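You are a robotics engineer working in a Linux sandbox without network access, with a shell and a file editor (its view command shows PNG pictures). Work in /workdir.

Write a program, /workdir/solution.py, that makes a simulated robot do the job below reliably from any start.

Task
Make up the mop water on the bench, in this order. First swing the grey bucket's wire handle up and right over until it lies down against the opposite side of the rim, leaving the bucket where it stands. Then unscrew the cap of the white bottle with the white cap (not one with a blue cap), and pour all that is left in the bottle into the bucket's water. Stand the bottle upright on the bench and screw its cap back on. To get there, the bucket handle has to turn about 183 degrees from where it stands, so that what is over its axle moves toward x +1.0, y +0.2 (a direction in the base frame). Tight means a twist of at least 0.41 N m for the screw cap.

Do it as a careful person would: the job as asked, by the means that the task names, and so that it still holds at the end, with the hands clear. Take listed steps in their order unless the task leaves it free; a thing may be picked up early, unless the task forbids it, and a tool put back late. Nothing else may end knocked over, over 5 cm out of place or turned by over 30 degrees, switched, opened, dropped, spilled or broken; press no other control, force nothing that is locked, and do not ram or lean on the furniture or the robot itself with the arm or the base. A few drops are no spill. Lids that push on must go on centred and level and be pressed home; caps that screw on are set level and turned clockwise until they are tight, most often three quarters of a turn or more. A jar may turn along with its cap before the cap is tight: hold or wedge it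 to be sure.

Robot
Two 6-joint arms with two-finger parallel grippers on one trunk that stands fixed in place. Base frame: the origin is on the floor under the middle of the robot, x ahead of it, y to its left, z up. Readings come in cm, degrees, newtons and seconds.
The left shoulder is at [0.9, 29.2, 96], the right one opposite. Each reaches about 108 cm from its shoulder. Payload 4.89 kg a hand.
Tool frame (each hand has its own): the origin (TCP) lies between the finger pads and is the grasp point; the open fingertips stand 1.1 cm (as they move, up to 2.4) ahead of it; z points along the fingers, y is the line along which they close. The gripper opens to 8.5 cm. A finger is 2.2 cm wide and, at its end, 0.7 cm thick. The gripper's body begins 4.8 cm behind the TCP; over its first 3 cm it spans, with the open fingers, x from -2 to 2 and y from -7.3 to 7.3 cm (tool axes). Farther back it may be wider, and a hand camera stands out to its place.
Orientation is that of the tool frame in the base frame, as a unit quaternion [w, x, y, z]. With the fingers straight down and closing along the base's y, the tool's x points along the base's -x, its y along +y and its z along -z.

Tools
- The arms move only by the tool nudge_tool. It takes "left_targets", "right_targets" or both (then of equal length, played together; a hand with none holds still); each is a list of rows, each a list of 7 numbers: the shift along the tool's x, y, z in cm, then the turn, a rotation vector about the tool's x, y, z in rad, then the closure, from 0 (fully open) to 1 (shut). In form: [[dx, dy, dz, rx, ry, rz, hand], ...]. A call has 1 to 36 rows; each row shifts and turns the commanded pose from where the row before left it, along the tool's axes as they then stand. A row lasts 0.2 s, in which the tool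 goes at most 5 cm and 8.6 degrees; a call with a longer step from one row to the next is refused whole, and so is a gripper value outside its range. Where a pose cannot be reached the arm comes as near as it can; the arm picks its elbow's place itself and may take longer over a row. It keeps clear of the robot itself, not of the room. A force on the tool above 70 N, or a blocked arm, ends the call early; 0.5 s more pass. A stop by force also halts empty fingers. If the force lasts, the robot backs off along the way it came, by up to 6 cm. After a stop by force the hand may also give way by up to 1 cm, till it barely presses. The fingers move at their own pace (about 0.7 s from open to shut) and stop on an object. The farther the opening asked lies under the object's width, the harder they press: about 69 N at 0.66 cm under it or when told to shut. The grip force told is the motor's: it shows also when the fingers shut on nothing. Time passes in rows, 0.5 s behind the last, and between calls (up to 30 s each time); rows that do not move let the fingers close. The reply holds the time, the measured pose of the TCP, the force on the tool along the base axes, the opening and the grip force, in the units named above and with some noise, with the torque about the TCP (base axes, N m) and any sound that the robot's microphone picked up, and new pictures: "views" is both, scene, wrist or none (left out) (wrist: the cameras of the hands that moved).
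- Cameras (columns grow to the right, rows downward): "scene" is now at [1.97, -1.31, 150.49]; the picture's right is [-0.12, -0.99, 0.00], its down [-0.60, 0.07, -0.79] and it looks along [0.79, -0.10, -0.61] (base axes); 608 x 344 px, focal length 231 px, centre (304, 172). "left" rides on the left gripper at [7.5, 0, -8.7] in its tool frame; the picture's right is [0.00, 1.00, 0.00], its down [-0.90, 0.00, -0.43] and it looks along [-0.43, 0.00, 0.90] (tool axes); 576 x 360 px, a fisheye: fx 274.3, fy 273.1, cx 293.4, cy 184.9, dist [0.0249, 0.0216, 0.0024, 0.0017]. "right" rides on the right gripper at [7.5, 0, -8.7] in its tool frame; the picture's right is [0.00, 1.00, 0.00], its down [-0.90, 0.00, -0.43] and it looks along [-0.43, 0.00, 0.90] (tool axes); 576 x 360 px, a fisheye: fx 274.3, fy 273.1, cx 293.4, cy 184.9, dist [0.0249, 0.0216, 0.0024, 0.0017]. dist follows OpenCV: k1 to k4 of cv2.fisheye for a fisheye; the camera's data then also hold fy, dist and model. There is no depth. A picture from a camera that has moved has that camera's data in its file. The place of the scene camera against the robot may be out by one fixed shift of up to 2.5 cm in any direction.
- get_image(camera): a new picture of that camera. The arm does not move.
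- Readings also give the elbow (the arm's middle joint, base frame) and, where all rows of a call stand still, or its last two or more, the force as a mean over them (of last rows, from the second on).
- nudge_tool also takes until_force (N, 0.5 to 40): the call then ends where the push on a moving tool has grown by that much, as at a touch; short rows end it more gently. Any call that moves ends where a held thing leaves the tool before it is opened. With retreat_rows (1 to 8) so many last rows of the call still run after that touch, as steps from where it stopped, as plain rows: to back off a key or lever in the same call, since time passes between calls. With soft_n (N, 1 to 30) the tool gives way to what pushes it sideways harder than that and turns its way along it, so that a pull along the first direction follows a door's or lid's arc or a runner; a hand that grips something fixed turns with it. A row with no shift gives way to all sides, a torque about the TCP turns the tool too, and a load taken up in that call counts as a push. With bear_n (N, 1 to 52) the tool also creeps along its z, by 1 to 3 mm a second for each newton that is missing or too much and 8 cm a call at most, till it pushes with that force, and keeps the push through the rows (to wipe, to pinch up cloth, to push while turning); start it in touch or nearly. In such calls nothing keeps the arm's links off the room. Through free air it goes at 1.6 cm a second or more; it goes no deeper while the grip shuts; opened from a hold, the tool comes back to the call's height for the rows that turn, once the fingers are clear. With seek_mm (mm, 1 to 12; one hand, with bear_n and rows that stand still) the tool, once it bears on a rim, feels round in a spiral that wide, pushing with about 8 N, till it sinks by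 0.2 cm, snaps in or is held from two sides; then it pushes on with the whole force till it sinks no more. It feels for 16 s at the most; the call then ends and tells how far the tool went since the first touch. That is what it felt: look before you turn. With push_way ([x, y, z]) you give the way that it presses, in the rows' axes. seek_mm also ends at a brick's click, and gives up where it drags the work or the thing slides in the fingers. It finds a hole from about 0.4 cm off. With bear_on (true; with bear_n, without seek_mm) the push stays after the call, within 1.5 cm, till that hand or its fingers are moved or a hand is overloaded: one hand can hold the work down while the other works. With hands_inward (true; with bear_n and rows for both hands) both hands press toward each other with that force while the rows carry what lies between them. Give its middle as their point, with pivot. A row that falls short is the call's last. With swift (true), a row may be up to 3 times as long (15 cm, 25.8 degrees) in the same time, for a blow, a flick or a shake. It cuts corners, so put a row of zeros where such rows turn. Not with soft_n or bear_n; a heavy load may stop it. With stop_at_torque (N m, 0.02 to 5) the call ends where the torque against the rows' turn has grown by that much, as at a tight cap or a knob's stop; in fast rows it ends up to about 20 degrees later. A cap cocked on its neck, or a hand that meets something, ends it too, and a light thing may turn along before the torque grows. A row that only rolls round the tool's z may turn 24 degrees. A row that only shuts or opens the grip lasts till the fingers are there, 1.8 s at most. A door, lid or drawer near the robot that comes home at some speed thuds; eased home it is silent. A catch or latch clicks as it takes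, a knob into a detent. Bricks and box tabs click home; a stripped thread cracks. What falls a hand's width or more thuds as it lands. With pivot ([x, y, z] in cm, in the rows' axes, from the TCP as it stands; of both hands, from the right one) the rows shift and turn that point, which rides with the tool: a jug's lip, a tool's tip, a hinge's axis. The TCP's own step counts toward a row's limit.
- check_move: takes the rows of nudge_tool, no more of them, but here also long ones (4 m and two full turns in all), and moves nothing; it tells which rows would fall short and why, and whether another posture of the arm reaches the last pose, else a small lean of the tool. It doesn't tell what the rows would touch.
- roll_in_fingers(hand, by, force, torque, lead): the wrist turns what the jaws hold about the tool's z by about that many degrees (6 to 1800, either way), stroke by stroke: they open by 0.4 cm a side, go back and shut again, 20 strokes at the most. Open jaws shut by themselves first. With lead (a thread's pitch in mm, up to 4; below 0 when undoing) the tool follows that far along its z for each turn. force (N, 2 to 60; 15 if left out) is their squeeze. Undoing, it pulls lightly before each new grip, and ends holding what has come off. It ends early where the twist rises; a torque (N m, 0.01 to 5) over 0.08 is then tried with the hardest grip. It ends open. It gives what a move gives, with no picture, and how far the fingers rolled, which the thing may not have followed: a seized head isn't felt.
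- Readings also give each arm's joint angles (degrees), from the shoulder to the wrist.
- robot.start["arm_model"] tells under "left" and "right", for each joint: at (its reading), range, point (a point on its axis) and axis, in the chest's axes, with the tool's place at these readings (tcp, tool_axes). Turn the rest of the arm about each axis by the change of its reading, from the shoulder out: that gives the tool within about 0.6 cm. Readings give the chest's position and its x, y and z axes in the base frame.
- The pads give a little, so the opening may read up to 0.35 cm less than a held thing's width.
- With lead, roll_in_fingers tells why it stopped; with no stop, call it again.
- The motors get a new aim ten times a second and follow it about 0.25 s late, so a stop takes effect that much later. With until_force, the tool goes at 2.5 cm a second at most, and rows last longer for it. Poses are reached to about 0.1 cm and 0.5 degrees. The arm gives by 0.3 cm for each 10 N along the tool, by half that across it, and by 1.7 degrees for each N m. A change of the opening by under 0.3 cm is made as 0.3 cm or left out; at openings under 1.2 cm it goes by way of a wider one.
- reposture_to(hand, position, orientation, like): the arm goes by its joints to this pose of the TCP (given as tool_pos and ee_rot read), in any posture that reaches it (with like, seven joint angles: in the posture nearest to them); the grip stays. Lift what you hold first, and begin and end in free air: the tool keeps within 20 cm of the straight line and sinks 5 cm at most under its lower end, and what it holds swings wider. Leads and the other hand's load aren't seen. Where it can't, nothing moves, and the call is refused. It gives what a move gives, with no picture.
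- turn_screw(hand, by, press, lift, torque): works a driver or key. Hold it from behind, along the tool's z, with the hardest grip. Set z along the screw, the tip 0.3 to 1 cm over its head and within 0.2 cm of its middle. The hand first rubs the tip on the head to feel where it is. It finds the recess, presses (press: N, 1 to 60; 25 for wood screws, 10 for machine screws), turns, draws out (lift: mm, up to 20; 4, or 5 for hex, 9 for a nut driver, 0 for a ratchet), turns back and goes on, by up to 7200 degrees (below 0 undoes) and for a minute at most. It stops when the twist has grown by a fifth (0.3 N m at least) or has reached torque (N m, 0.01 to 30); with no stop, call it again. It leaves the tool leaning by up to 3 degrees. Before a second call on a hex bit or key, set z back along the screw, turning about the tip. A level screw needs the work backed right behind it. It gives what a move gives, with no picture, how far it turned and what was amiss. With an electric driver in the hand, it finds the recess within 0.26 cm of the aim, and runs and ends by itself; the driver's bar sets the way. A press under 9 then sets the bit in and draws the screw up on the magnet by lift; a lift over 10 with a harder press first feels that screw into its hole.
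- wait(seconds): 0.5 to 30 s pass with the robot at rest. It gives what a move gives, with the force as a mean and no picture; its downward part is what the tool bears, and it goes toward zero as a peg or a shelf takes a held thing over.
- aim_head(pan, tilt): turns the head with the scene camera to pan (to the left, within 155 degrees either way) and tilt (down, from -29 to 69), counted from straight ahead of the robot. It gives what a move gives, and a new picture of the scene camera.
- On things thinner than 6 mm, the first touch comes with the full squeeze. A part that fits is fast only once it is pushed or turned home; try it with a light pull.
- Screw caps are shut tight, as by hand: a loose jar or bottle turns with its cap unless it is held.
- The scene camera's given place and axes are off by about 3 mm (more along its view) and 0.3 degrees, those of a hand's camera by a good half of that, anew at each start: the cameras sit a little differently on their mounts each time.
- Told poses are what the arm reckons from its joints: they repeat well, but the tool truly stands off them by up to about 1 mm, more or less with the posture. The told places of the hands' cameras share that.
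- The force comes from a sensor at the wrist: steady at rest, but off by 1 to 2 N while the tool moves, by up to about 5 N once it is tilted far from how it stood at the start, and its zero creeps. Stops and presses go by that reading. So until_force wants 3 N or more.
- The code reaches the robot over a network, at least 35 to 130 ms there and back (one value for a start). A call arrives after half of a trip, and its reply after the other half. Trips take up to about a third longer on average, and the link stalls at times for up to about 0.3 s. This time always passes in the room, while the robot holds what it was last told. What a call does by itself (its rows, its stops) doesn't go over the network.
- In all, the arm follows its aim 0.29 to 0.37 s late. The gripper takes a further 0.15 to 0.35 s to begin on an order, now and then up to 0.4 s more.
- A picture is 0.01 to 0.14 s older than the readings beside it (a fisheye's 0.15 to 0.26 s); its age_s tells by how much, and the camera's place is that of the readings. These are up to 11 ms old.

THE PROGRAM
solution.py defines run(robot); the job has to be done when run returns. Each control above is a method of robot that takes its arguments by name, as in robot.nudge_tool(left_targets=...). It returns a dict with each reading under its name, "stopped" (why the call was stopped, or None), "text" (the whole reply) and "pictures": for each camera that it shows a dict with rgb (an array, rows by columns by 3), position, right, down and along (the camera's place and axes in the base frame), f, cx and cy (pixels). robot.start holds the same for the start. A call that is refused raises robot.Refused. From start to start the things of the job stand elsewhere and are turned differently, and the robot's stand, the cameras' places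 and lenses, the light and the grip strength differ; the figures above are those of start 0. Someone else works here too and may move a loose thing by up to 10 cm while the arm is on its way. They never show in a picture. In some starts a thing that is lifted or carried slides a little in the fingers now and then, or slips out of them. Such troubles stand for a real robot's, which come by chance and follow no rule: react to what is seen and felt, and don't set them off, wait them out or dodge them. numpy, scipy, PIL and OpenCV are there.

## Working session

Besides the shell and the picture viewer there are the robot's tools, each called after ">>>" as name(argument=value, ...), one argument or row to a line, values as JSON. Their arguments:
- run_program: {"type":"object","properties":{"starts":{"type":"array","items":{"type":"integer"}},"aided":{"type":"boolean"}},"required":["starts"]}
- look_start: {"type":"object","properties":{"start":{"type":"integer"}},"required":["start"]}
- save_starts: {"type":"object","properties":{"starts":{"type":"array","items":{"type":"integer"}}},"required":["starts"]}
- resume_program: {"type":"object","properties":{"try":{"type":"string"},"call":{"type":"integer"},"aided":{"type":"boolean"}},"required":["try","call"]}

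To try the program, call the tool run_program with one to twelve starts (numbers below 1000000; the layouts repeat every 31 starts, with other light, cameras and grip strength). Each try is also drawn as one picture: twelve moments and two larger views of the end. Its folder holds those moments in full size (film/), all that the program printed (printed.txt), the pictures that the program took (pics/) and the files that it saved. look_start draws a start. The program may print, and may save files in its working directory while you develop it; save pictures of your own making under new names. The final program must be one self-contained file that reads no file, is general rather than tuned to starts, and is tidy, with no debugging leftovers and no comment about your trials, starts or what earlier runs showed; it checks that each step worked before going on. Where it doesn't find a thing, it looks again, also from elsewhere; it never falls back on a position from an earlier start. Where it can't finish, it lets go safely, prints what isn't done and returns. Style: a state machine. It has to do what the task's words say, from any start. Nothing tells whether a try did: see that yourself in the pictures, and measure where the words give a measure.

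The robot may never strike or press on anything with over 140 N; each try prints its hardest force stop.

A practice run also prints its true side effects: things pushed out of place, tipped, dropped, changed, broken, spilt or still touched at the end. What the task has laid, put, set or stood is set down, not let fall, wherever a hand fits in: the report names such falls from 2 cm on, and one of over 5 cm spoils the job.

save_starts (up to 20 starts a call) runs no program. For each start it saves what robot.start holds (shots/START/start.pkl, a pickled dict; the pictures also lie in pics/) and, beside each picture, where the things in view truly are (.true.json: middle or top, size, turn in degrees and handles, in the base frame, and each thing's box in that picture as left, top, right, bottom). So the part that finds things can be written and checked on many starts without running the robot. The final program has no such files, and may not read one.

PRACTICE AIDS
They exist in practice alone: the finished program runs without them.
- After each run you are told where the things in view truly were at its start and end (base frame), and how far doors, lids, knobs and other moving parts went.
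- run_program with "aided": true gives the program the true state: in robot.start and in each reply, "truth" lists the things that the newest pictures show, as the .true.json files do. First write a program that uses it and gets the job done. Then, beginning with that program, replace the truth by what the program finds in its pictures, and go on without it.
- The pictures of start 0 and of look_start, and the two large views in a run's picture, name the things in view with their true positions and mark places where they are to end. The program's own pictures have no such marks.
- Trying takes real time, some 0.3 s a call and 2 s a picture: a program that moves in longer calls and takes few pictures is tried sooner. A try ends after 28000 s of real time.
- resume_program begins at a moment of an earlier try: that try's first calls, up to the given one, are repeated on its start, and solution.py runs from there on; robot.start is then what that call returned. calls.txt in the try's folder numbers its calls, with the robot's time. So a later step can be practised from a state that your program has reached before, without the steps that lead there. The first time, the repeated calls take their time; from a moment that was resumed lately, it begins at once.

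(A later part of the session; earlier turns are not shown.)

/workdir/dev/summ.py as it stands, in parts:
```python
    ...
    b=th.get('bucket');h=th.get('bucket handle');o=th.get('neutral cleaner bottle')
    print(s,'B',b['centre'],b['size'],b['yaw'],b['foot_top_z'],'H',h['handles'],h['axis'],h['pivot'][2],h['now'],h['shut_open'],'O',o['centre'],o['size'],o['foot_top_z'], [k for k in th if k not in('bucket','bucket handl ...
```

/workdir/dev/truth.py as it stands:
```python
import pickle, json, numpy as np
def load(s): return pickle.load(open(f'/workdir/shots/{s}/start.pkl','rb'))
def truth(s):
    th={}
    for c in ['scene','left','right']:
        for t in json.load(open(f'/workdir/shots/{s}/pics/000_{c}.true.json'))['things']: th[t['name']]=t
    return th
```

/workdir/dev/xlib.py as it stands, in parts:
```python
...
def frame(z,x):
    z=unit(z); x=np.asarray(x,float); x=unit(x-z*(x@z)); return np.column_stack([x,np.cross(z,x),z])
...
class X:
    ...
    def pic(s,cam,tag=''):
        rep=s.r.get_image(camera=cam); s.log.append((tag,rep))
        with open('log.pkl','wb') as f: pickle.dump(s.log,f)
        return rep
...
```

View /workdir/dev/m.png

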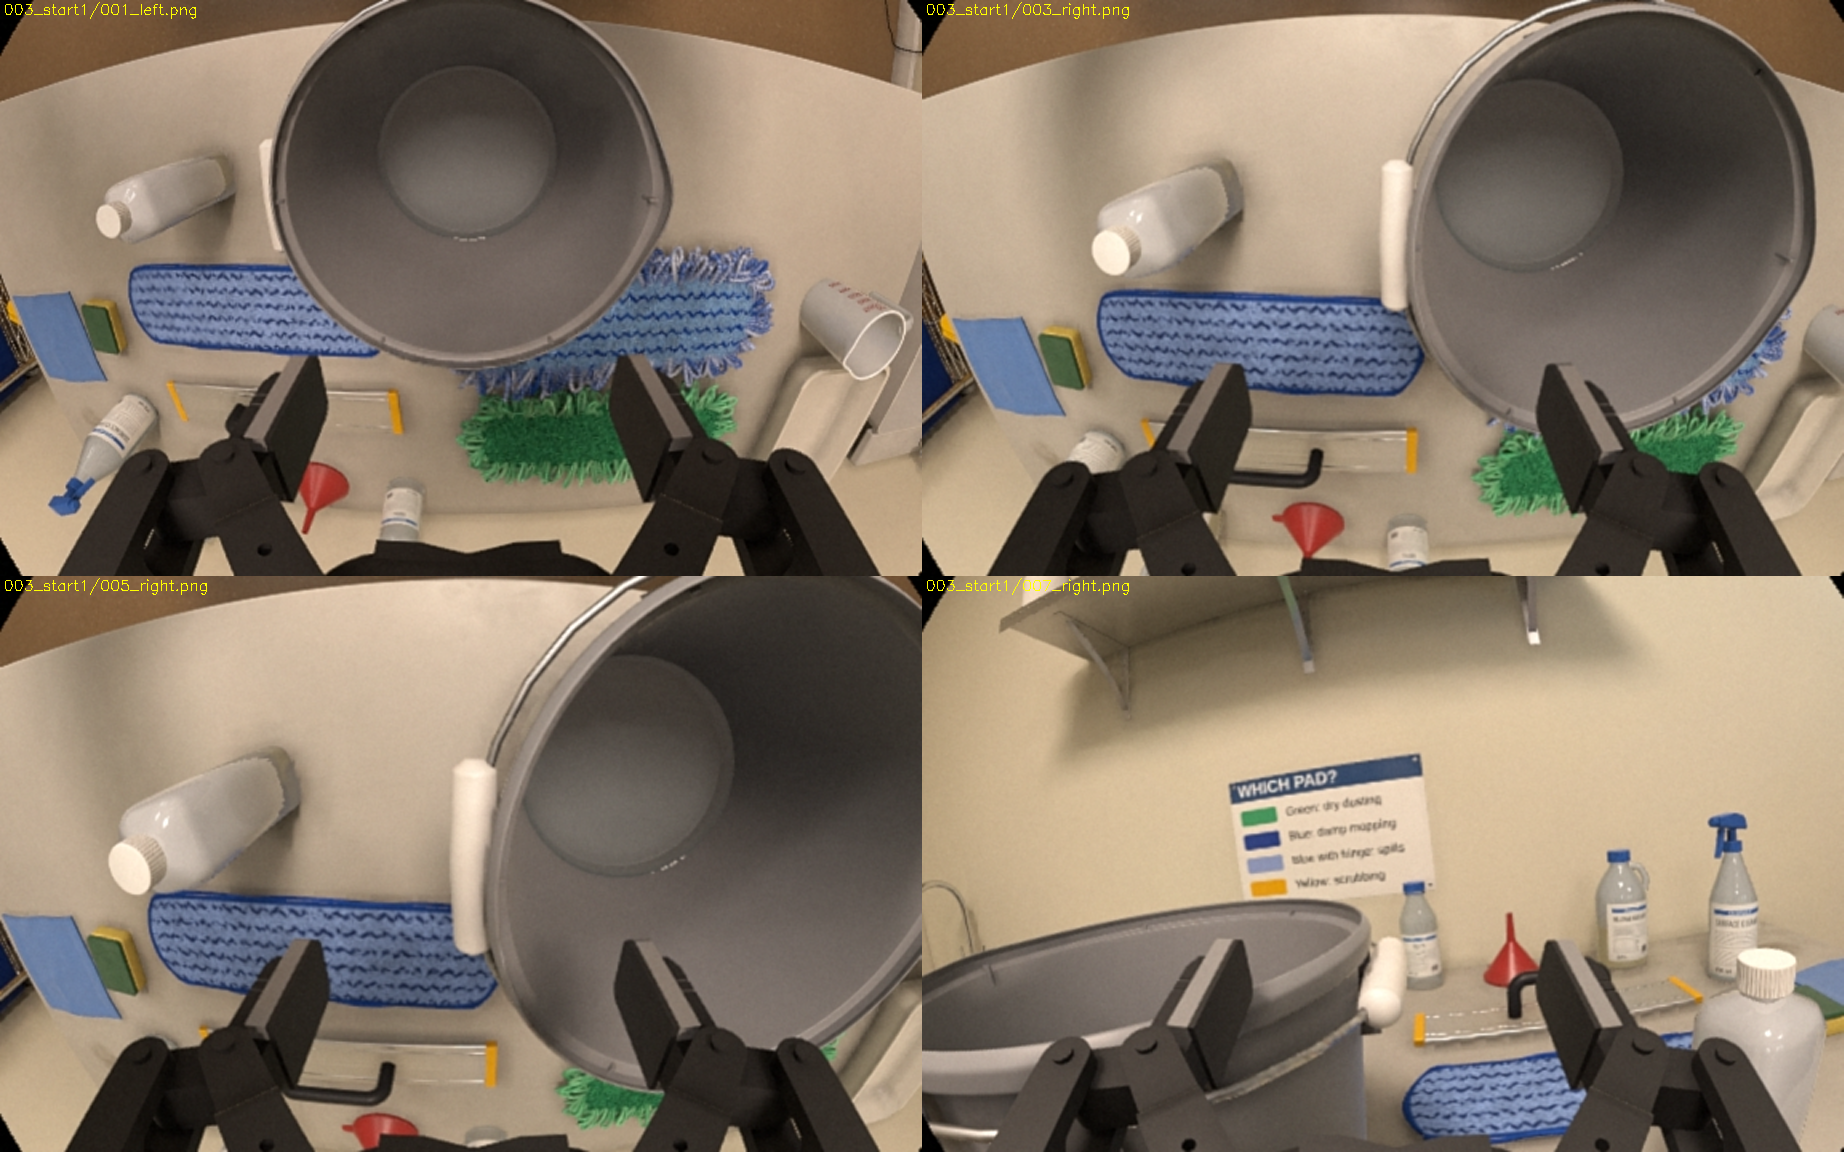

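```bash
cd /workdir; cat > dev/cam.py <<'E'
import json, cv2, numpy as np
def loadpic(f):
    d=json.load(open(f.replace('.png','.json')))
    d={k:(np.array(v) if isinstance(v,list) else v) for k,v in d.items()}
    d['rgb']=cv2.imread(f)[...,::-1].copy(); return d
def project(pic,P):
    P=np.asarray(P,float); d=P-pic['position']
    x,y,z=d@pic['right'],d@pic['down'],d@pic['along']
    if 'dist' in pic:
        r=np.hypot(x,y)+1e-9; th=np.arctan2(r,z); k=pic['dist']; t2=th*th
        s=th*(1+t2*(k[0]+t2*(k[1]+t2*(k[2]+t2*k[3]))))/r
        return np.stack([pic['cx']+pic['f']*x*s,pic['cy']+pic['fy']*y*s],-1)
    return np.stack([pic['cx']+pic['f']*x/z,pic['cy']+pic['f']*y/z],-1)
def ray(pic,uv):
    uv=np.asarray(uv,float)
    x=(uv[...,0]-pic['cx'])/pic['f']; y=(uv[...,1]-pic['cy'])/pic.get('fy',pic['f'])
    if 'dist' in pic:
        rd=np.hypot(x,y)+1e-9; th=rd.copy(); k=pic['dist']
        for _ in range(12):
            t2=th*th; th=rd/(1+t2*(k[0]+t2*(k[1]+t2*(k[2]+t2*k[3]))))
        x,y,z=x/rd*np.sin(th),y/rd*np.sin(th),np.cos(th)
    else: z=np.ones_like(x)
    d=x[...,None]*pic['right']+y[...,None]*pic['down']+z[...,None]*pic['along']
    return d/np.linalg.norm(d,axis=-1,keepdims=True)
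def plane(pic,o,u,v,half,res,grid=1.0):
    a=np.arange(-half[0],half[0],res); b=np.arange(-half[1],half[1],res)
    P=np.array(o,float)+a[None,:,None]*np.array(u,float)+b[:,None,None]*np.array(v,float)
    uv=project(pic,P).astype(np.float32)
    im=cv2.remap(pic['rgb'],uv[...,0],uv[...,1],cv2.INTER_CUBIC)
    if grid:
        for i in np.arange(-np.floor(half[0]/grid)*grid,half[0],grid):
            for j in np.arange(-np.floor(half[1]/grid)*grid,half[1],grid):
                c=(int(round((i+half[0])/res)),int(round((j+half[1])/res)))
                cv2.circle(im,c,2 if (i%5==0 and j%5==0) else 1,(255,0,0) if (i==0 or j==0) else (0,200,0),-1)
    return im
def save(ims,f='/workdir/dev/m.png',n=None):
    n=n or len(ims)
    H=max(i.shape[0] for i in ims); W=max(i.shape[1] for i in ims)
    ims=[cv2.copyMakeBorder(i if i.ndim==3 else cv2.cvtColor(i,cv2.COLOR_GRAY2RGB),0,H-i.shape[0],0,W-i.shape[1],0) for i in ims]
    while len(ims)%n: ims.append(np.zeros_like(ims[0]))
    cv2.imwrite(f,np.vstack([np.hstack(ims[i:i+n]) for i in range(0,len(ims),n)])[...,::-1])
E
cd dev; python3 -c "
from cam import *
P='/workdir/runs/003_start1/pics/'
a=plane(loadpic(P+'001_left.png'),[66,15,112.5],[0,1,0],[1,0,0],(18,18),0.05)
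b=plane(loadpic(P+'003_right.png'),[66,15,112.5],[0,1,0],[1,0,0],(18,18),0.05)
c=plane(loadpic(P+'005_right.png'),[66,0.4,109.7],[0,1,0],[1,0,0],(9,9),0.025)
d=plane(loadpic(P+'003_right.png'),[67.4,-20.1,107.5],[0,1,0],[1,0,0],(9,9),0.025)
save([a,b,c,d],n=2)
"
```

```text
(no output)
```

View /workdir/dev/m.png

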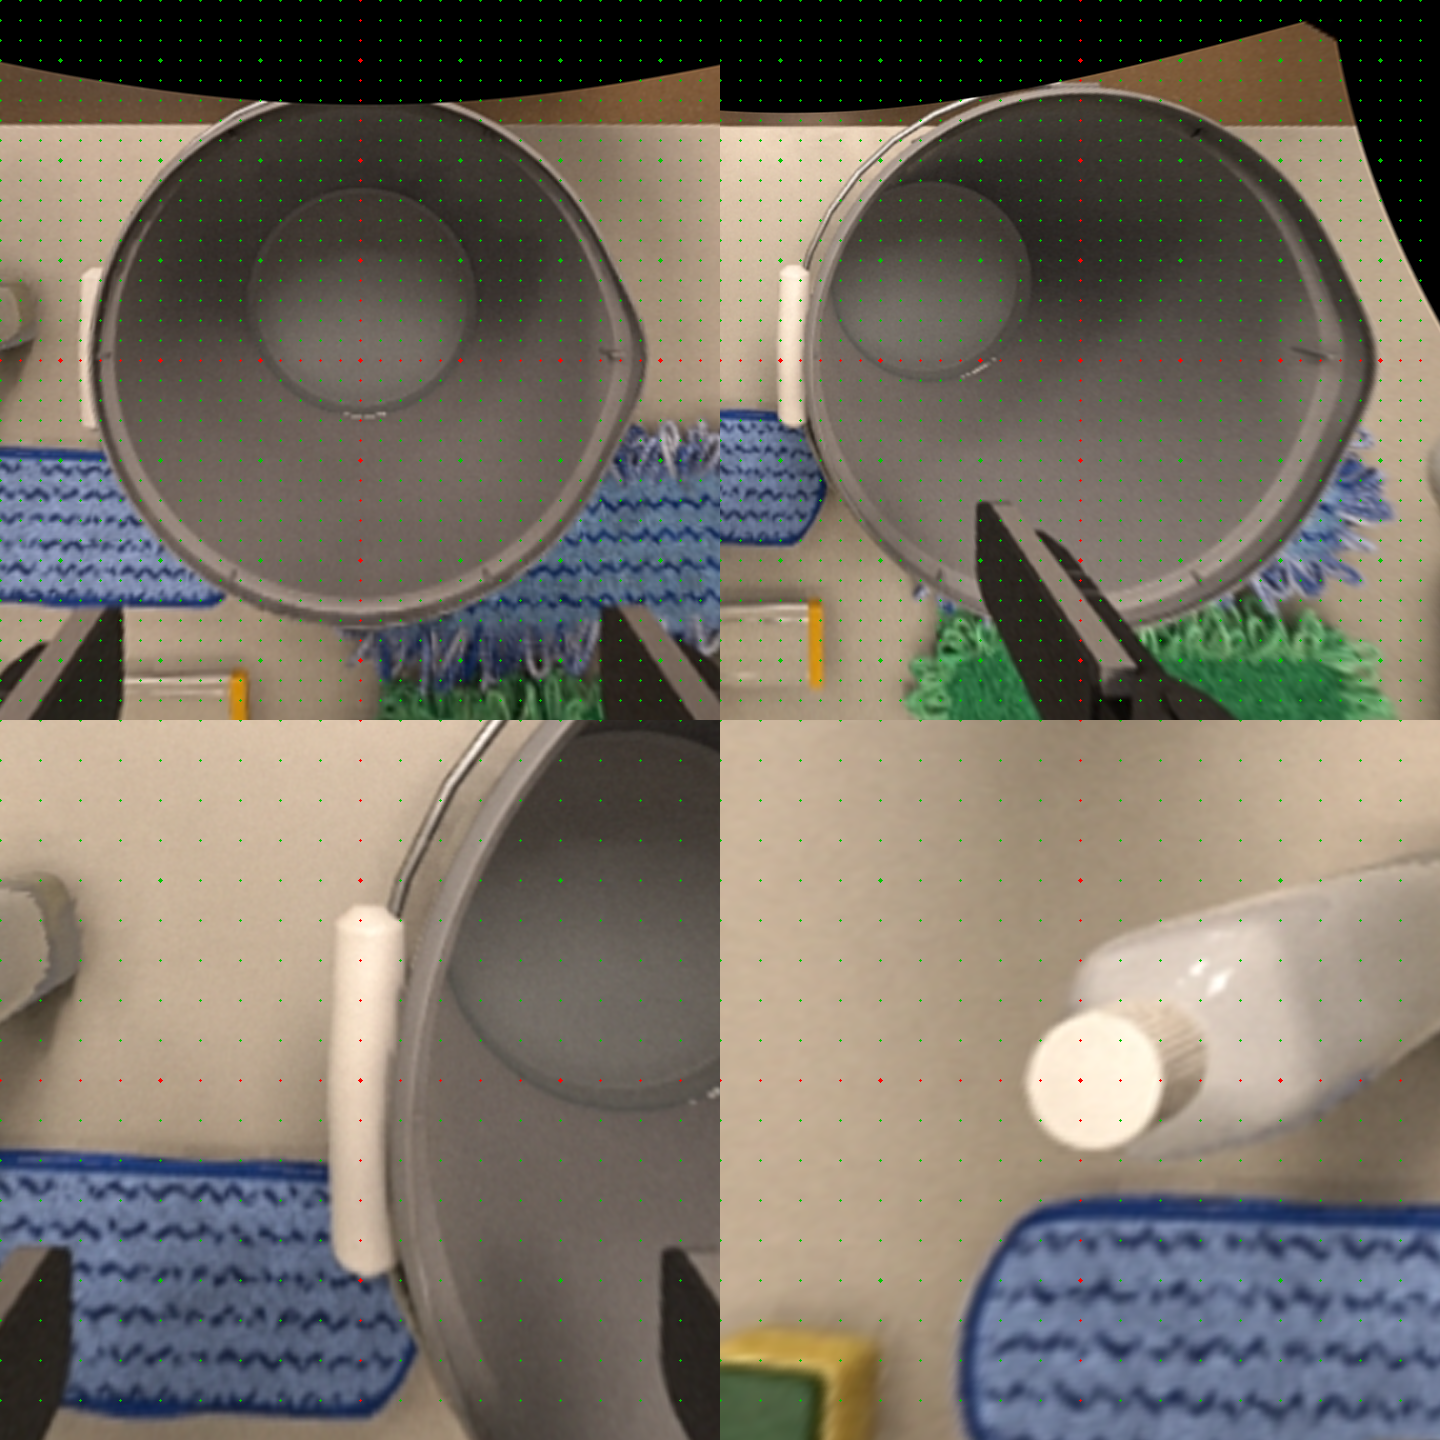

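```bash
cd /workdir/dev; python3 -c "
from cam import *
from truth import *
ims=[]
for s in [2,8,16,27,0,25]:
    d=load(s)
    ims.append(plane(d['pictures']['scene'],[85,10,86],[0,-1,0],[-1,0,0],(95,50),0.21,grid=10))
save(ims,n=2)
"
```

```text
(no output)
```

View /workdir/dev/m.png

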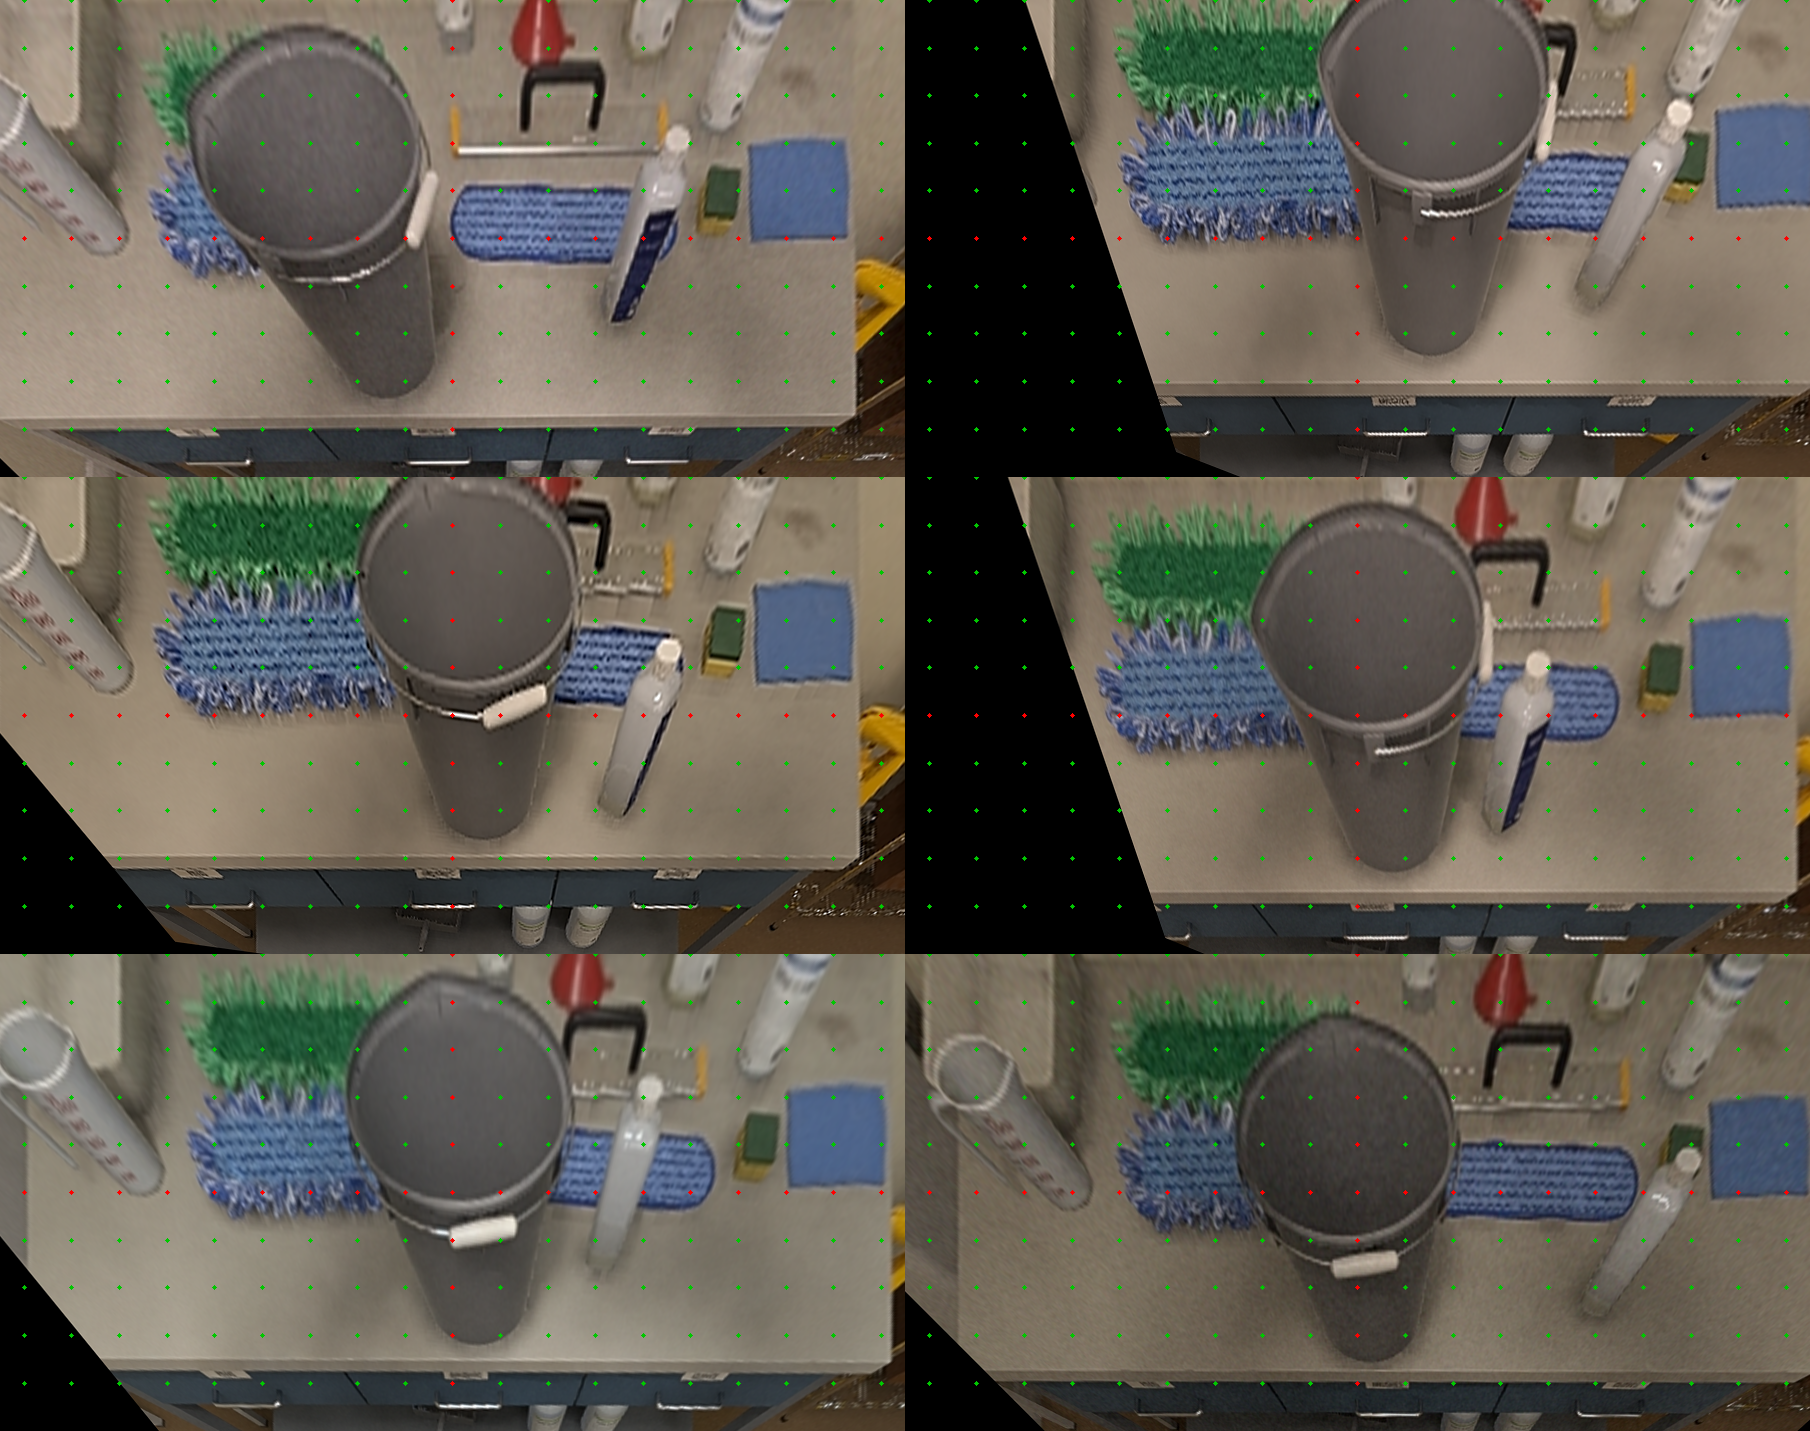

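```bash
mkdir -p /workdir/src; cd /workdir; cat > src/a_geom.py <<'E'
import cv2
import numpy as np
from scipy.spatial.transform import Rotation

UP = np.array([0.0, 0.0, 1.0])
AHEAD = np.array([1.0, 0.0, 0.0])

# The gripper (cm).
FULL_OPENING = 8.5
HALF_FINGER = 1.1
CAMERA_PLACE = np.array([7.5, 0.0, -8.7])

# The things of the job (cm).
BUCKET_HEIGHT = 26.5
RIM_RADIUS = 13.5
AXLE_UNDER_RIM = 2.0
HANDLE_RADIUS = 14.55
HANDLE_REST = -3.0
GRIP_RADIUS = 0.85
GRIP_LENGTH = 9.2
BOTTLE_WIDTH = 6.8
MOUTH_HEIGHT = 21.2
CAP_TOP = 21.5
CAP_RADIUS = 1.7
CAP_HEIGHT = 1.8


def unit(v):
    v = np.asarray(v, float)
    return v / np.linalg.norm(v, axis=-1, keepdims=True)


def heading(degrees):
    a = np.radians(degrees)
    return np.stack([np.cos(a), np.sin(a), np.zeros_like(a)], -1)


def bearing(v):
    return np.degrees(np.arctan2(v[..., 1], v[..., 0]))


def wrap(degrees, period=360.0):
    return (degrees + period / 2) % period - period / 2


def turn(axis, degrees):
    return Rotation.from_rotvec(unit(axis) * np.radians(degrees)).as_matrix()


def rotation_vector(R):
    return Rotation.from_matrix(R).as_rotvec()


def axes(z, x):
    """Tool axes with z as given and x as near to the given one as can be."""
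    z = unit(z)
    x = unit(x - z * np.dot(x, z))
    return np.column_stack([x, np.cross(z, x), z])


def pose(p, R):
    T = np.eye(4)
    T[:3, :3], T[:3, 3] = R, p
    return T


def shifted(T, d):
    return pose(T[:3, 3] + d, T[:3, :3])


def backed(T, distance):
    return shifted(T, -distance * T[:3, 2])


def between(T0, T1, step=2.0, angle=5.0):
    """Poses on the straight way from T0 (left out) to T1."""
    d = T1[:3, 3] - T0[:3, 3]
    v = rotation_vector(T0[:3, :3].T @ T1[:3, :3])
    n = max(1, int(np.ceil(max(np.linalg.norm(d) / step, np.degrees(np.linalg.norm(v)) / angle) - 1e-6)))
    s = np.arange(1, n + 1)[:, None] / n
    out = np.tile(np.eye(4), (n, 1, 1))
    out[:, :3, :3] = T0[:3, :3] @ Rotation.from_rotvec(s * v).as_matrix()
    out[:, :3, 3] = T0[:3, 3] + s * d
    return out


def through(corners, step=2.0, angle=5.0):
    return np.concatenate([between(a, b, step, angle) for a, b in zip(corners, corners[1:])])


def fingertip(opening):
    """How far the fingertips stand ahead of the TCP at an opening."""
    return 1.1 + 0.93 * (np.sqrt(5.7 ** 2 - (opening / 2 - 0.5) ** 2) - 4.29)


class Arm:
    """Closed-form kinematics of one arm and a hull of spheres round it."""

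    JOINTS = [0, 1, 3, 4, 5, 6]

    def __init__(self, start, hand):
        model = start["arm_model"][hand]
        point = np.array(model["point"]) + start["chest position"]
        normal = np.array(model["axis"][1])
        flat = lambda v: np.linalg.norm(v - normal * (v @ normal))
        self.side = np.sign(model["axis"][0][2])
        self.base = point[0]
        self.upper = flat(point[3] - point[0])
        self.fore = flat(point[4] - point[3])
        self.offset = abs((point[5] - point[0]) @ normal)
        along = np.array(model["tool_axes"][2])
        reach = np.array(model["tcp"]) + start["chest position"] - point[5]
        self.hand = reach @ along
        self.wrist = np.linalg.norm(reach - along * self.hand)
        self.low, self.high = np.array(model["range"])[self.JOINTS].T

    def _links(self, q):
        q1, q2, q3, q4, q5, q6 = np.radians(np.moveaxis(q, -1, 0))[..., None]
        out = np.cos(q1) * AHEAD + self.side * np.sin(q1) * np.array([0, 1, 0])
        inward = self.side * np.cross(UP, out)
        pitch = q2 + q3 - q4
        elbow = self.base + self.upper * (np.sin(q2) * out + np.cos(q2) * UP)
        fore = elbow + self.fore * (np.sin(q2 + q3) * out + np.cos(q2 + q3) * UP)
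        link = np.cos(pitch) * out - np.sin(pitch) * UP
        wrist = fore + self.offset * inward + self.wrist * link
        z = np.cos(q5) * inward - np.sin(q5) * (np.sin(pitch) * out + np.cos(pitch) * UP)
        x = self.side * np.sin(q6) * np.cross(link, z) - np.cos(q6) * link
        T = np.zeros(q.shape[:-1] + (4, 4))
        T[..., :3, :] = np.stack([x, np.cross(z, x), z, wrist + self.hand * z], -1)
        T[..., 3, 3] = 1
        return T, elbow, fore, wrist, inward, link

    def forward(self, q):
        return self._links(np.asarray(q, float))[0]

    def inverse(self, T, flip):
        """Joint angles for poses T, the wrist bent to the side flip (1 or -1); NaN out of reach."""
        x, z = T[..., :3, 0], T[..., :3, 2]
        w = T[..., :3, 3] - self.hand * z - self.base
        dot = lambda a, b: (a * b).sum(-1)
        with np.errstate(invalid="ignore", divide="ignore"):
            q1 = self.side * np.radians(bearing(w)) - np.arcsin(self.offset / np.hypot(w[..., 0], w[..., 1]))
            out = heading(np.degrees(self.side * q1))
            q5 = flip * np.arccos(np.clip(self.side * dot(np.cross(UP, out), z), -1, 1))
            pitch = np.arctan2(-flip * dot(z, out), -flip * z[..., 2])
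            r = dot(w, out) - self.wrist * np.cos(pitch)
            h = w[..., 2] + self.wrist * np.sin(pitch)
            q3 = np.arccos((r * r + h * h - self.upper ** 2 - self.fore ** 2) / (2 * self.upper * self.fore))
            q2 = np.arctan2(r, h) - np.arctan2(self.fore * np.sin(q3), self.upper + self.fore * np.cos(q3))
        link = np.cos(pitch)[..., None] * out - np.sin(pitch)[..., None] * UP
        q6 = np.arctan2(self.side * dot(x, np.cross(link, z)), -dot(x, link))
        q = np.degrees(np.stack([q1, q2, q3, q2 + q3 - pitch, q5, q6], -1))
        middle = (self.low + self.high) / 2
        return middle + wrap(q - middle)

    def ease(self, q):
        """Degrees by which a run of postures stays off the joints' ends and singular postures."""
        room = np.minimum(q - self.low, self.high - q).min(-1)
        room = np.minimum(room, np.minimum(q[..., 2] - 10, np.abs(q[..., 4]) - 12))
        room = np.nan_to_num(room, nan=-90.0).min(-1)
        jump = np.nan_to_num(np.abs(np.diff(q, axis=-2, prepend=q[..., :1, :]))).max((-1, -2))
        return np.where(jump > 40, -90.0, room)

    def hull(self, q, opening, fingers=True):
        """Spheres (x, y, z, radius) round the arm, the hand and its camera."""
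        T, elbow, fore, wrist, inward, link = self._links(q)
        z, shoulder = T[..., :3, 2], self.base + self.offset * inward
        bend = fore + self.offset * inward
        rods = [(shoulder, elbow + self.offset * inward, 6.5, 6), (elbow, elbow + 17 * inward, 6.8, 3),
                (elbow, fore, 4.8, 9), (fore - 3 * inward, bend, 4.8, 4), (bend - 3 * link, wrist, 4.8, 4),
                (wrist - 3 * z, wrist + 14.5 * z, 4.6, 5)]
        parts = []
        for a, b, radius, count in rods:
            centres = a[..., None, :] + np.linspace(0, 1, count)[:, None] * (b - a)[..., None, :]
            parts.append(np.concatenate([centres, np.full(centres.shape[:-1] + (1,), radius)], -1))
        half, tip = opening / 2, fingertip(opening)
        local = [(8.0, 0, -10.2, 3.3), (4.5, 0, -11.5, 2.5)]
        for s in (-1, 1):
            local += [(0, s * 4.3, -8.2, 2.2), (0, s * (half + 1.4), tip - 6.5, 1.8), (0, s * (half + 1.2), tip - 4.4, 1.5)]
            if fingers:
                local += [(0, s * (half + 0.4), tip - d, 1.1) for d in (0.8, 2.4)]
        return np.concatenate(parts + [placed(T, np.array(local))], -2)


def placed(T, spheres):
    """Spheres given in the tool's axes, in the base frame."""
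    centres = np.einsum("...ij,kj->...ki", T[..., :3, :3], spheres[:, :3]) + T[..., None, :3, 3]
    return np.concatenate([centres, np.broadcast_to(spheres[:, 3:], centres.shape[:-1] + (1,))], -1)


class Room:
    """What has been seen so far, and the free space that it leaves."""

    def __init__(self):
        self.top = self.edge = self.bucket = self.bottle = None
        self.handle_side = self.bottle_yaw = None

    @property
    def axle(self):
        return self.bucket + (BUCKET_HEIGHT - AXLE_UNDER_RIM) * UP

    def clearance(self, spheres, bottle=True, others=None):
        """The least gap between runs of spheres and the bench, what stands on it and other spheres."""
        p, radius = spheres[..., :3], spheres[..., 3]
        depth, height = p[..., 0] - self.edge, p[..., 2] - self.top

        def corner(a, b):
            return np.hypot(np.maximum(a, 0), np.maximum(b, 0)) + np.minimum(np.maximum(a, b), 0)

        def off(centre):
            return np.hypot(p[..., 0] - centre[0], p[..., 1] - centre[1])

        r = off(self.bucket)
        gaps = [corner(-depth, height), corner(-depth - 4, height + 6), corner(48 - depth, height - 90),
                corner(r - RIM_RADIUS + 0.12 * (BUCKET_HEIGHT - height), height - BUCKET_HEIGHT),
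                np.hypot(r - RIM_RADIUS - 0.4, height - BUCKET_HEIGHT + 2.0) - 1.7]
        if bottle:
            r = off(self.bottle)
            gaps += [corner(r - 4.3, height - CAP_TOP + 3), corner(r - CAP_RADIUS, height - CAP_TOP)]
        if others is not None:
            apart = np.linalg.norm(p[..., None, :] - others[:, :3], axis=-1) - others[:, 3]
            gaps.append(apart.min(-1))
        return np.nan_to_num(np.min(gaps, 0) - radius, nan=-90.0).min((-1, -2))
E
cat > dev/k1.py <<'E'
exec(open('/workdir/src/a_geom.py').read())
from truth import *
import pickle
d=load(1)
arms={h:Arm(d,h) for h in ('left','right')}
for h,a in arms.items(): print(h,a.side,a.base,a.upper,a.fore,a.offset,a.wrist,a.hand)
log=pickle.load(open('/workdir/runs/003_start1/log.pkl','rb'))
for tag,r in log:
    for h,a in arms.items():
        q=np.array(r[h+'_joint angles'])[Arm.JOINTS]; e=r[h+'_ee_rot']
        T=pose(r[h+'_tool_pos'],Rotation.from_quat([*e[1:],e[0]]).as_matrix())
        F=a.forward(q)
        print(tag,h,np.round(F[:3,3]-T[:3,3],2),np.round(np.degrees(rotation_vector(F[:3,:3].T@T[:3,:3])),2),np.round(a.inverse(T,1)-q,1))
E
cd dev; python3 k1.py
```

```text
left -1.0 [ 6.01 41.99 96.  ] 42.50408069654654 39.19518718832144 13.404516000000003 9.99894998459718 24.209048000000006
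right 1.0 [  6.01 -42.01  96.  ] 42.49630082486 39.20320775123481 13.405277999999997 9.995318209023827 24.197707999999988
over bucket left [-0.03 -0.04  0.  ] [-0.02 -0.02  0.  ] [-0.  0. -0.  0.  0. -0.]
over bucket right [ 0.02 -0.06 -0.04] [-0.04 -0.09 -0.  ] [ 0.1  0.  -0.   0.1  0.   0.1]
back left [-0.04 -0.03  0.06] [-0.01  0.07 -0.  ] [-0.1  0.   0.1  0.  -0.  -0.1]
back right [ 0.01 -0.05 -0.03] [-0.04 -0.09 -0.  ] [ 0.1 -0.  -0.   0.1  0.   0.1]
over grip left [-0.01 -0.02  0.03] [-0.01  0.1   0.  ] [-0.   0.   0.  -0.1  0.  -0. ]
over grip right [0.01 0.02 0.04] [0.01 0.04 0.1 ] [-0.  -0.9  2.   1.  -0.   0.1]
over grip low left [ 0.07 -0.   -0.01] [-0.  0. -0.] [ 0.  -0.1  0.  -0.   0.   0. ]
over grip low right [-0.    0.02  0.01] [-0.04  0.02 -0.  ] [-0.  -0.   0.1  0.  -0.  -0. ]
x left [ 0.05 -0.   -0.  ] [-0.  0. -0.] [ 0. -0.  0. -0.  0.  0.]
x right [-0.06  0.02 -0.04] [ 0.   -0.11 -0.  ] [-0.  -0.  -0.   0.1  0.1 -0. ]
grip from front left [ 0.06  0.01 -0.01] [-0.  0. -0.] [ 0. -0.  0. -0.  0.  0.]
grip from front right [ 0.03 -0.01  0.09] [ 0.06 -0.04 -0.1 ] [ 0.   0.1  0.1  0.1 -0.1 -0.1]
grip from front level left [ 0.04  0.02 -0.  ] [-0.  0. -0.] [ 0. -0.  0. -0.  0.  0.]
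grip from front level right [-0.02  0.04  0.05] [-0.04 -0.08  0.07] [-0.  -0.   0.1 -0.   0.   0.1]
x left [ 0.01 -0.06 -0.  ] [-0.  0. -0.] [-0.1 -0.   0.  -0.   0.  -0.1]
x right [ 0.   -0.02  0.05] [ 0.01 -0.01  0.01] [0. 0. 0. 0. 0. 0.]
over bottle left [ 0.04 -0.   -0.  ] [-0.  0. -0.] [ 0. -0.  0. -0.  0.  0.]
over bottle right [ 0.   -0.02  0.03] [-0.05  0.01  0.02] [ 0.   0.1 -0.1  0.1  0.1 -0.1]
over bottle low left [ 0.01 -0.04 -0.  ] [-0.   0.  -0.1] [-0.1 -0.   0.  -0.   0.   0. ]
over bottle low right [ 0.03  0.01 -0.05] [-0.08  0.01 -0.03] [ 0.  -0.  -0.1 -0.   0.1 -0.1]
bottle side left [ 0.03 -0.01 -0.  ] [-0.  0. -0.] [-0. -0.  0. -0.  0. -0.]
bottle side right [ 0.03 -0.01  0.04] [-0.08 -0.03 -0.07] [ 0.1  0.1 -0.1  0.2  0.1 -0.3]
bottle side left [ 0.04  0.01 -0.  ] [-0.  0. -0.] [ 0. -0.  0. -0.  0.  0.]
bottle side right [ 0.02 -0.01  0.02] [-0.   -0.02  0.02] [0. 0. 0. 0. 0. 0.]
head left [-0.   -0.05 -0.  ] [-0.  0. -0.] [-0.1 -0.   0.  -0.   0.  -0.1]
head right [-0.01 -0.06  0.02] [ 0.07 -0.04 -0.02] [ 0.   0.   0.  -0.1 -0.   0.1]
```

```bash
cd /workdir/dev; cat > edges.py <<'E'
from cam import *
from truth import *
import json
E={}
for s in range(31):
    d=load(s); pic=d['pictures']['right']
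    xs=np.arange(35,70,0.1); ys=np.arange(-60,-10,1.0)
    P=np.stack(np.broadcast_arrays(xs[:,None],ys[None,:],86.0),-1)
    uv=project(pic,P).astype(np.float32)
    g=cv2.remap(pic['rgb'].astype(np.float32).mean(2),uv[...,0],uv[...,1],1)
    prof=np.median(g,1); dd=prof[6:]-prof[:-6]; i=np.argmax(dd)
    E[s]=round((xs[i+3]+0.8-1.3)/5)*5+1.3
    print(s,round(xs[i+3],1),E[s],end=' | ')
json.dump(E,open('edges.json','w'))
E
python3 edges.py
cat > rooms.py <<'E'
from truth import *
import json
EDG=json.load(open('/workdir/dev/edges.json'))
def true_room(Room,s):
    th=truth(s%31); r=Room(); r.top=86.0; r.edge=EDG[str(s%31)]
    r.bucket=np.array([*th['bucket']['centre'][:2],86.0]); r.bottle=np.array([*th['neutral cleaner bottle']['centre'][:2],86.0])
    r.bottle_yaw=th['neutral cleaner bottle']['yaw']; r.handle_side=th['bucket']['yaw']-90
    return r
E
cat > k2.py <<'E'
exec(open('/workdir/src/a_geom.py').read())
from rooms import *
import itertools
d=load(1)
arms={h:Arm(d,h) for h in ('left','right')}
def fork(room,angle,lean,skew,roll,opening,lift,depth=1.2):
    u=heading(room.handle_side); a=np.cross(UP,u)
    way=lambda deg:np.cos(np.radians(deg))*u+np.sin(np.radians(deg))*UP
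    s=np.radians(skew); n=way(lean+90)
    z=-(np.cos(s)*way(lean)+np.sin(s)*a); y=roll*n
    p=room.axle+HANDLE_RADIUS*way(angle)+((depth-HALF_FINGER*abs(np.sin(s)))/np.cos(s)-fingertip(opening))*z+lift*n
    return pose(p,np.column_stack([np.cross(y,z),y,z]))
th=np.linspace(-3,183,32)
for s in range(31):
    room=true_room(Room,s); res=[]
    for h,flip,roll,s0,s1,lean in itertools.product(arms,(1,-1),(1,-1),range(-60,61,20),range(-60,61,20),(45,)):
        if abs(s0-s1)>60: continue
        w=np.interp(th,[20,50,130,160],[8.5,2.4,2.4,8.5]); lift=np.interp(th,[80,100],[1,-1])*(w/2-GRIP_RADIUS)
        T=np.array([fork(room,t,np.interp(t,[-3,183],[lean,180-lean]),np.interp(t,[-3,183],[s0,s1]),roll,wi,l) for t,wi,l in zip(th,w,lift)])
        T=np.concatenate([[backed(T[0],8)],T,[backed(T[-1],8)]])
        q=arms[h].inverse(T,flip); e=arms[h].ease(q)
        if e<3: continue
        c=room.clearance(arms[h].hull(q,8.5,fingers=False))
        res.append((h,flip,roll,s0,s1,round(float(e)),round(float(c),1)))
    good=[r for r in res if r[-1]>0.8]
    good.sort(key=lambda r:abs(r[3])+abs(r[4])+abs(r[3]-r[4])-min(r[5],25)*2)
    print(s,room.bucket[:2],room.handle_side,len(res),len(good),[r for r in good if r[0]=='left' and r[1]==1][:2],[r for r in good if r[0]=='right' and r[1]==1][:1],[r for r in good if r[1]==-1][:1])
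E
time python3 k2.py
```

```text
0 47.5 46.3 | 1 47.9 46.3 | 2 47.7 46.3 | 3 47.6 46.3 | 4 47.6 46.3 | 5 47.9 46.3 | 6 52.5 51.3 | 7 42.7 41.3 | 8 52.8 51.3 | 9 52.4 51.3 | 10 42.9 41.3 | 11 47.7 46.3 | 12 47.9 46.3 | 13 42.9 41.3 | 14 47.9 46.3 | 15 47.8 46.3 | 16 52.3 51.3 | 17 52.8 51.3 | 18 43.4 46.3 | 19 47.7 46.3 | 20 42.7 41.3 | 21 52.7 51.3 | 22 47.7 46.3 | 23 48.0 51.3 | 24 48.1 51.3 | 25 47.7 46.3 | 26 42.9 41.3 | 27 47.9 46.3 | 28 47.6 46.3 | 29 52.5 51.3 | 30 48.0 51.3 | 0 [62.3  6.6] -169.0 8 0 [] [] []
1 [66. 15.] -90.0 21 10 [('left', 1, 1, -20, -20, 23, 1.3), ('left', 1, 1, -20, 0, 23, 1.1)] [] []
2 [63. 23.] -110.0 24 12 [('left', 1, 1, 0, 0, 36, 1.1), ('left', 1, 1, -20, -20, 32, 1.3)] [] []
3 [62.1  9.8] -84.0 15 5 [('left', 1, 1, -40, -40, 23, 1.1), ('left', 1, 1, -40, -20, 23, 1.1)] [] []
4 [66. 15.] -90.0 21 10 [('left', 1, 1, -20, -20, 23, 1.3), ('left', 1, 1, -20, 0, 23, 1.1)] [] []
5 [66. 15.] -90.0 21 10 [('left', 1, 1, -20, -20, 23, 1.3), ('left', 1, 1, -20, 0, 23, 1.1)] [] []
6 [71. 20.] -90.0 15 8 [('left', 1, 1, -20, -20, 28, 1.3), ('left', 1, 1, -20, 0, 28, 1.1)] [] []
7 [56.4 10.2] -94.0 27 9 [('left', 1, 1, -20, -20, 30, 1.3), ('left', 1, 1, -20, 0, 34, 1.1)] [] []
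8 [69.8 -3.6] -98.0 14 4 [('left', 1, 1, -40, -40, 23, 1.1), ('left', 1, 1, -40, -20, 23, 1.1)] [] []
9 [69.5 22.1] -101.0 17 9 [('left', 1, 1, 0, 0, 12, 1.1), ('left', 1, 1, -20, -20, 30, 1.3)] [] []
10 [61. 15.] -90.0 25 8 [('left', 1, 1, -20, -20, 30, 1.3), ('left', 1, 1, -20, 0, 33, 1.1)] [] []
11 [64.1 22.3] -93.0 20 12 [('left', 1, 1, 0, 0, 6, 1.1), ('left', 1, 1, -20, -20, 30, 1.3)] [] []
12 [62.3 12.7] -112.0 17 9 [('left', 1, 1, 0, 0, 27, 1.1), ('left', 1, 1, -20, -20, 30, 1.3)] [] []
13 [56.3 22.3] -165.0 14 8 [('left', 1, 1, -20, -40, 26, 1.1), ('left', 1, 1, 0, -40, 26, 1.1)] [] []
14 [66. 15.] -90.0 21 10 [('left', 1, 1, -20, -20, 23, 1.3), ('left', 1, 1, -20, 0, 23, 1.1)] [] []
15 [62.3 18.7] -13.0 8 0 [] [] []
16 [67.6  3.9] -156.0 16 6 [('left', 1, 1, -40, -40, 9, 1.1), ('left', 1, 1, -20, -40, 9, 1.1)] [] []
17 [69.2 17.1] -81.0 14 5 [('left', 1, 1, -40, -40, 23, 1.1), ('left', 1, 1, -40, -20, 23, 1.1)] [] []
18 [61. 20.] -90.0 18 9 [('left', 1, 1, -20, -20, 30, 1.3), ('left', 1, 1, -20, 0, 32, 1.1)] [] []
19 [63.1 21.6] -82.0 21 9 [('left', 1, 1, -20, -20, 30, 1.3), ('left', 1, 1, -20, 0, 32, 1.1)] [] []
20 [61. 10.] -90.0 27 10 [('left', 1, 1, -20, -20, 14, 1.3), ('left', 1, 1, -20, 0, 14, 1.1)] [] []
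21 [71. 20.] -90.0 15 8 [('left', 1, 1, -20, -20, 28, 1.3), ('left', 1, 1, -20, 0, 28, 1.1)] [] []
22 [63.6  8. ] -78.0 25 10 [('left', 1, 1, -40, -40, 23, 1.1), ('left', 1, 1, -40, -20, 23, 1.1)] [('right', 1, 1, -40, -40, 23, 1.1)] []
23 [64.3 15.6] -88.0 22 10 [('left', 1, 1, -20, -20, 24, 1.3), ('left', 1, 1, -20, 0, 24, 1.1)] [] []
24 [61.5 22. ] -107.0 20 9 [('left', 1, 1, 0, 0, 37, 1.1), ('left', 1, 1, -20, -20, 31, 1.3)] [] []
25 [61.   8.1] -172.0 8 0 [] [] []
26 [57.9 17.8] -110.0 22 12 [('left', 1, 1, 0, 0, 38, 1.1), ('left', 1, 1, -20, -20, 31, 1.3)] [] []
27 [63.2  4.5] -89.0 22 10 [('left', 1, 1, -40, -40, 23, 1.1), ('left', 1, 1, -40, -20, 23, 1.1)] [('right', 1, 1, -40, -40, 6, 1.1)] []
28 [66. 15.] -90.0 21 10 [('left', 1, 1, -20, -20, 23, 1.3), ('left', 1, 1, -20, 0, 23, 1.1)] [] []
29 [66.8 22.4] -81.0 19 10 [('left', 1, 1, -20, -20, 23, 1.3), ('left', 1, 1, -20, 0, 23, 1.1)] [] []
30 [60.6 22.6] -92.0 20 12 [('left', 1, 1, 0, 0, 18, 1.1), ('left', 1, 1, -20, -20, 30, 1.3)] [] []
real	0m29.728s
user	0m29.518s
sys	0m0.080s
```

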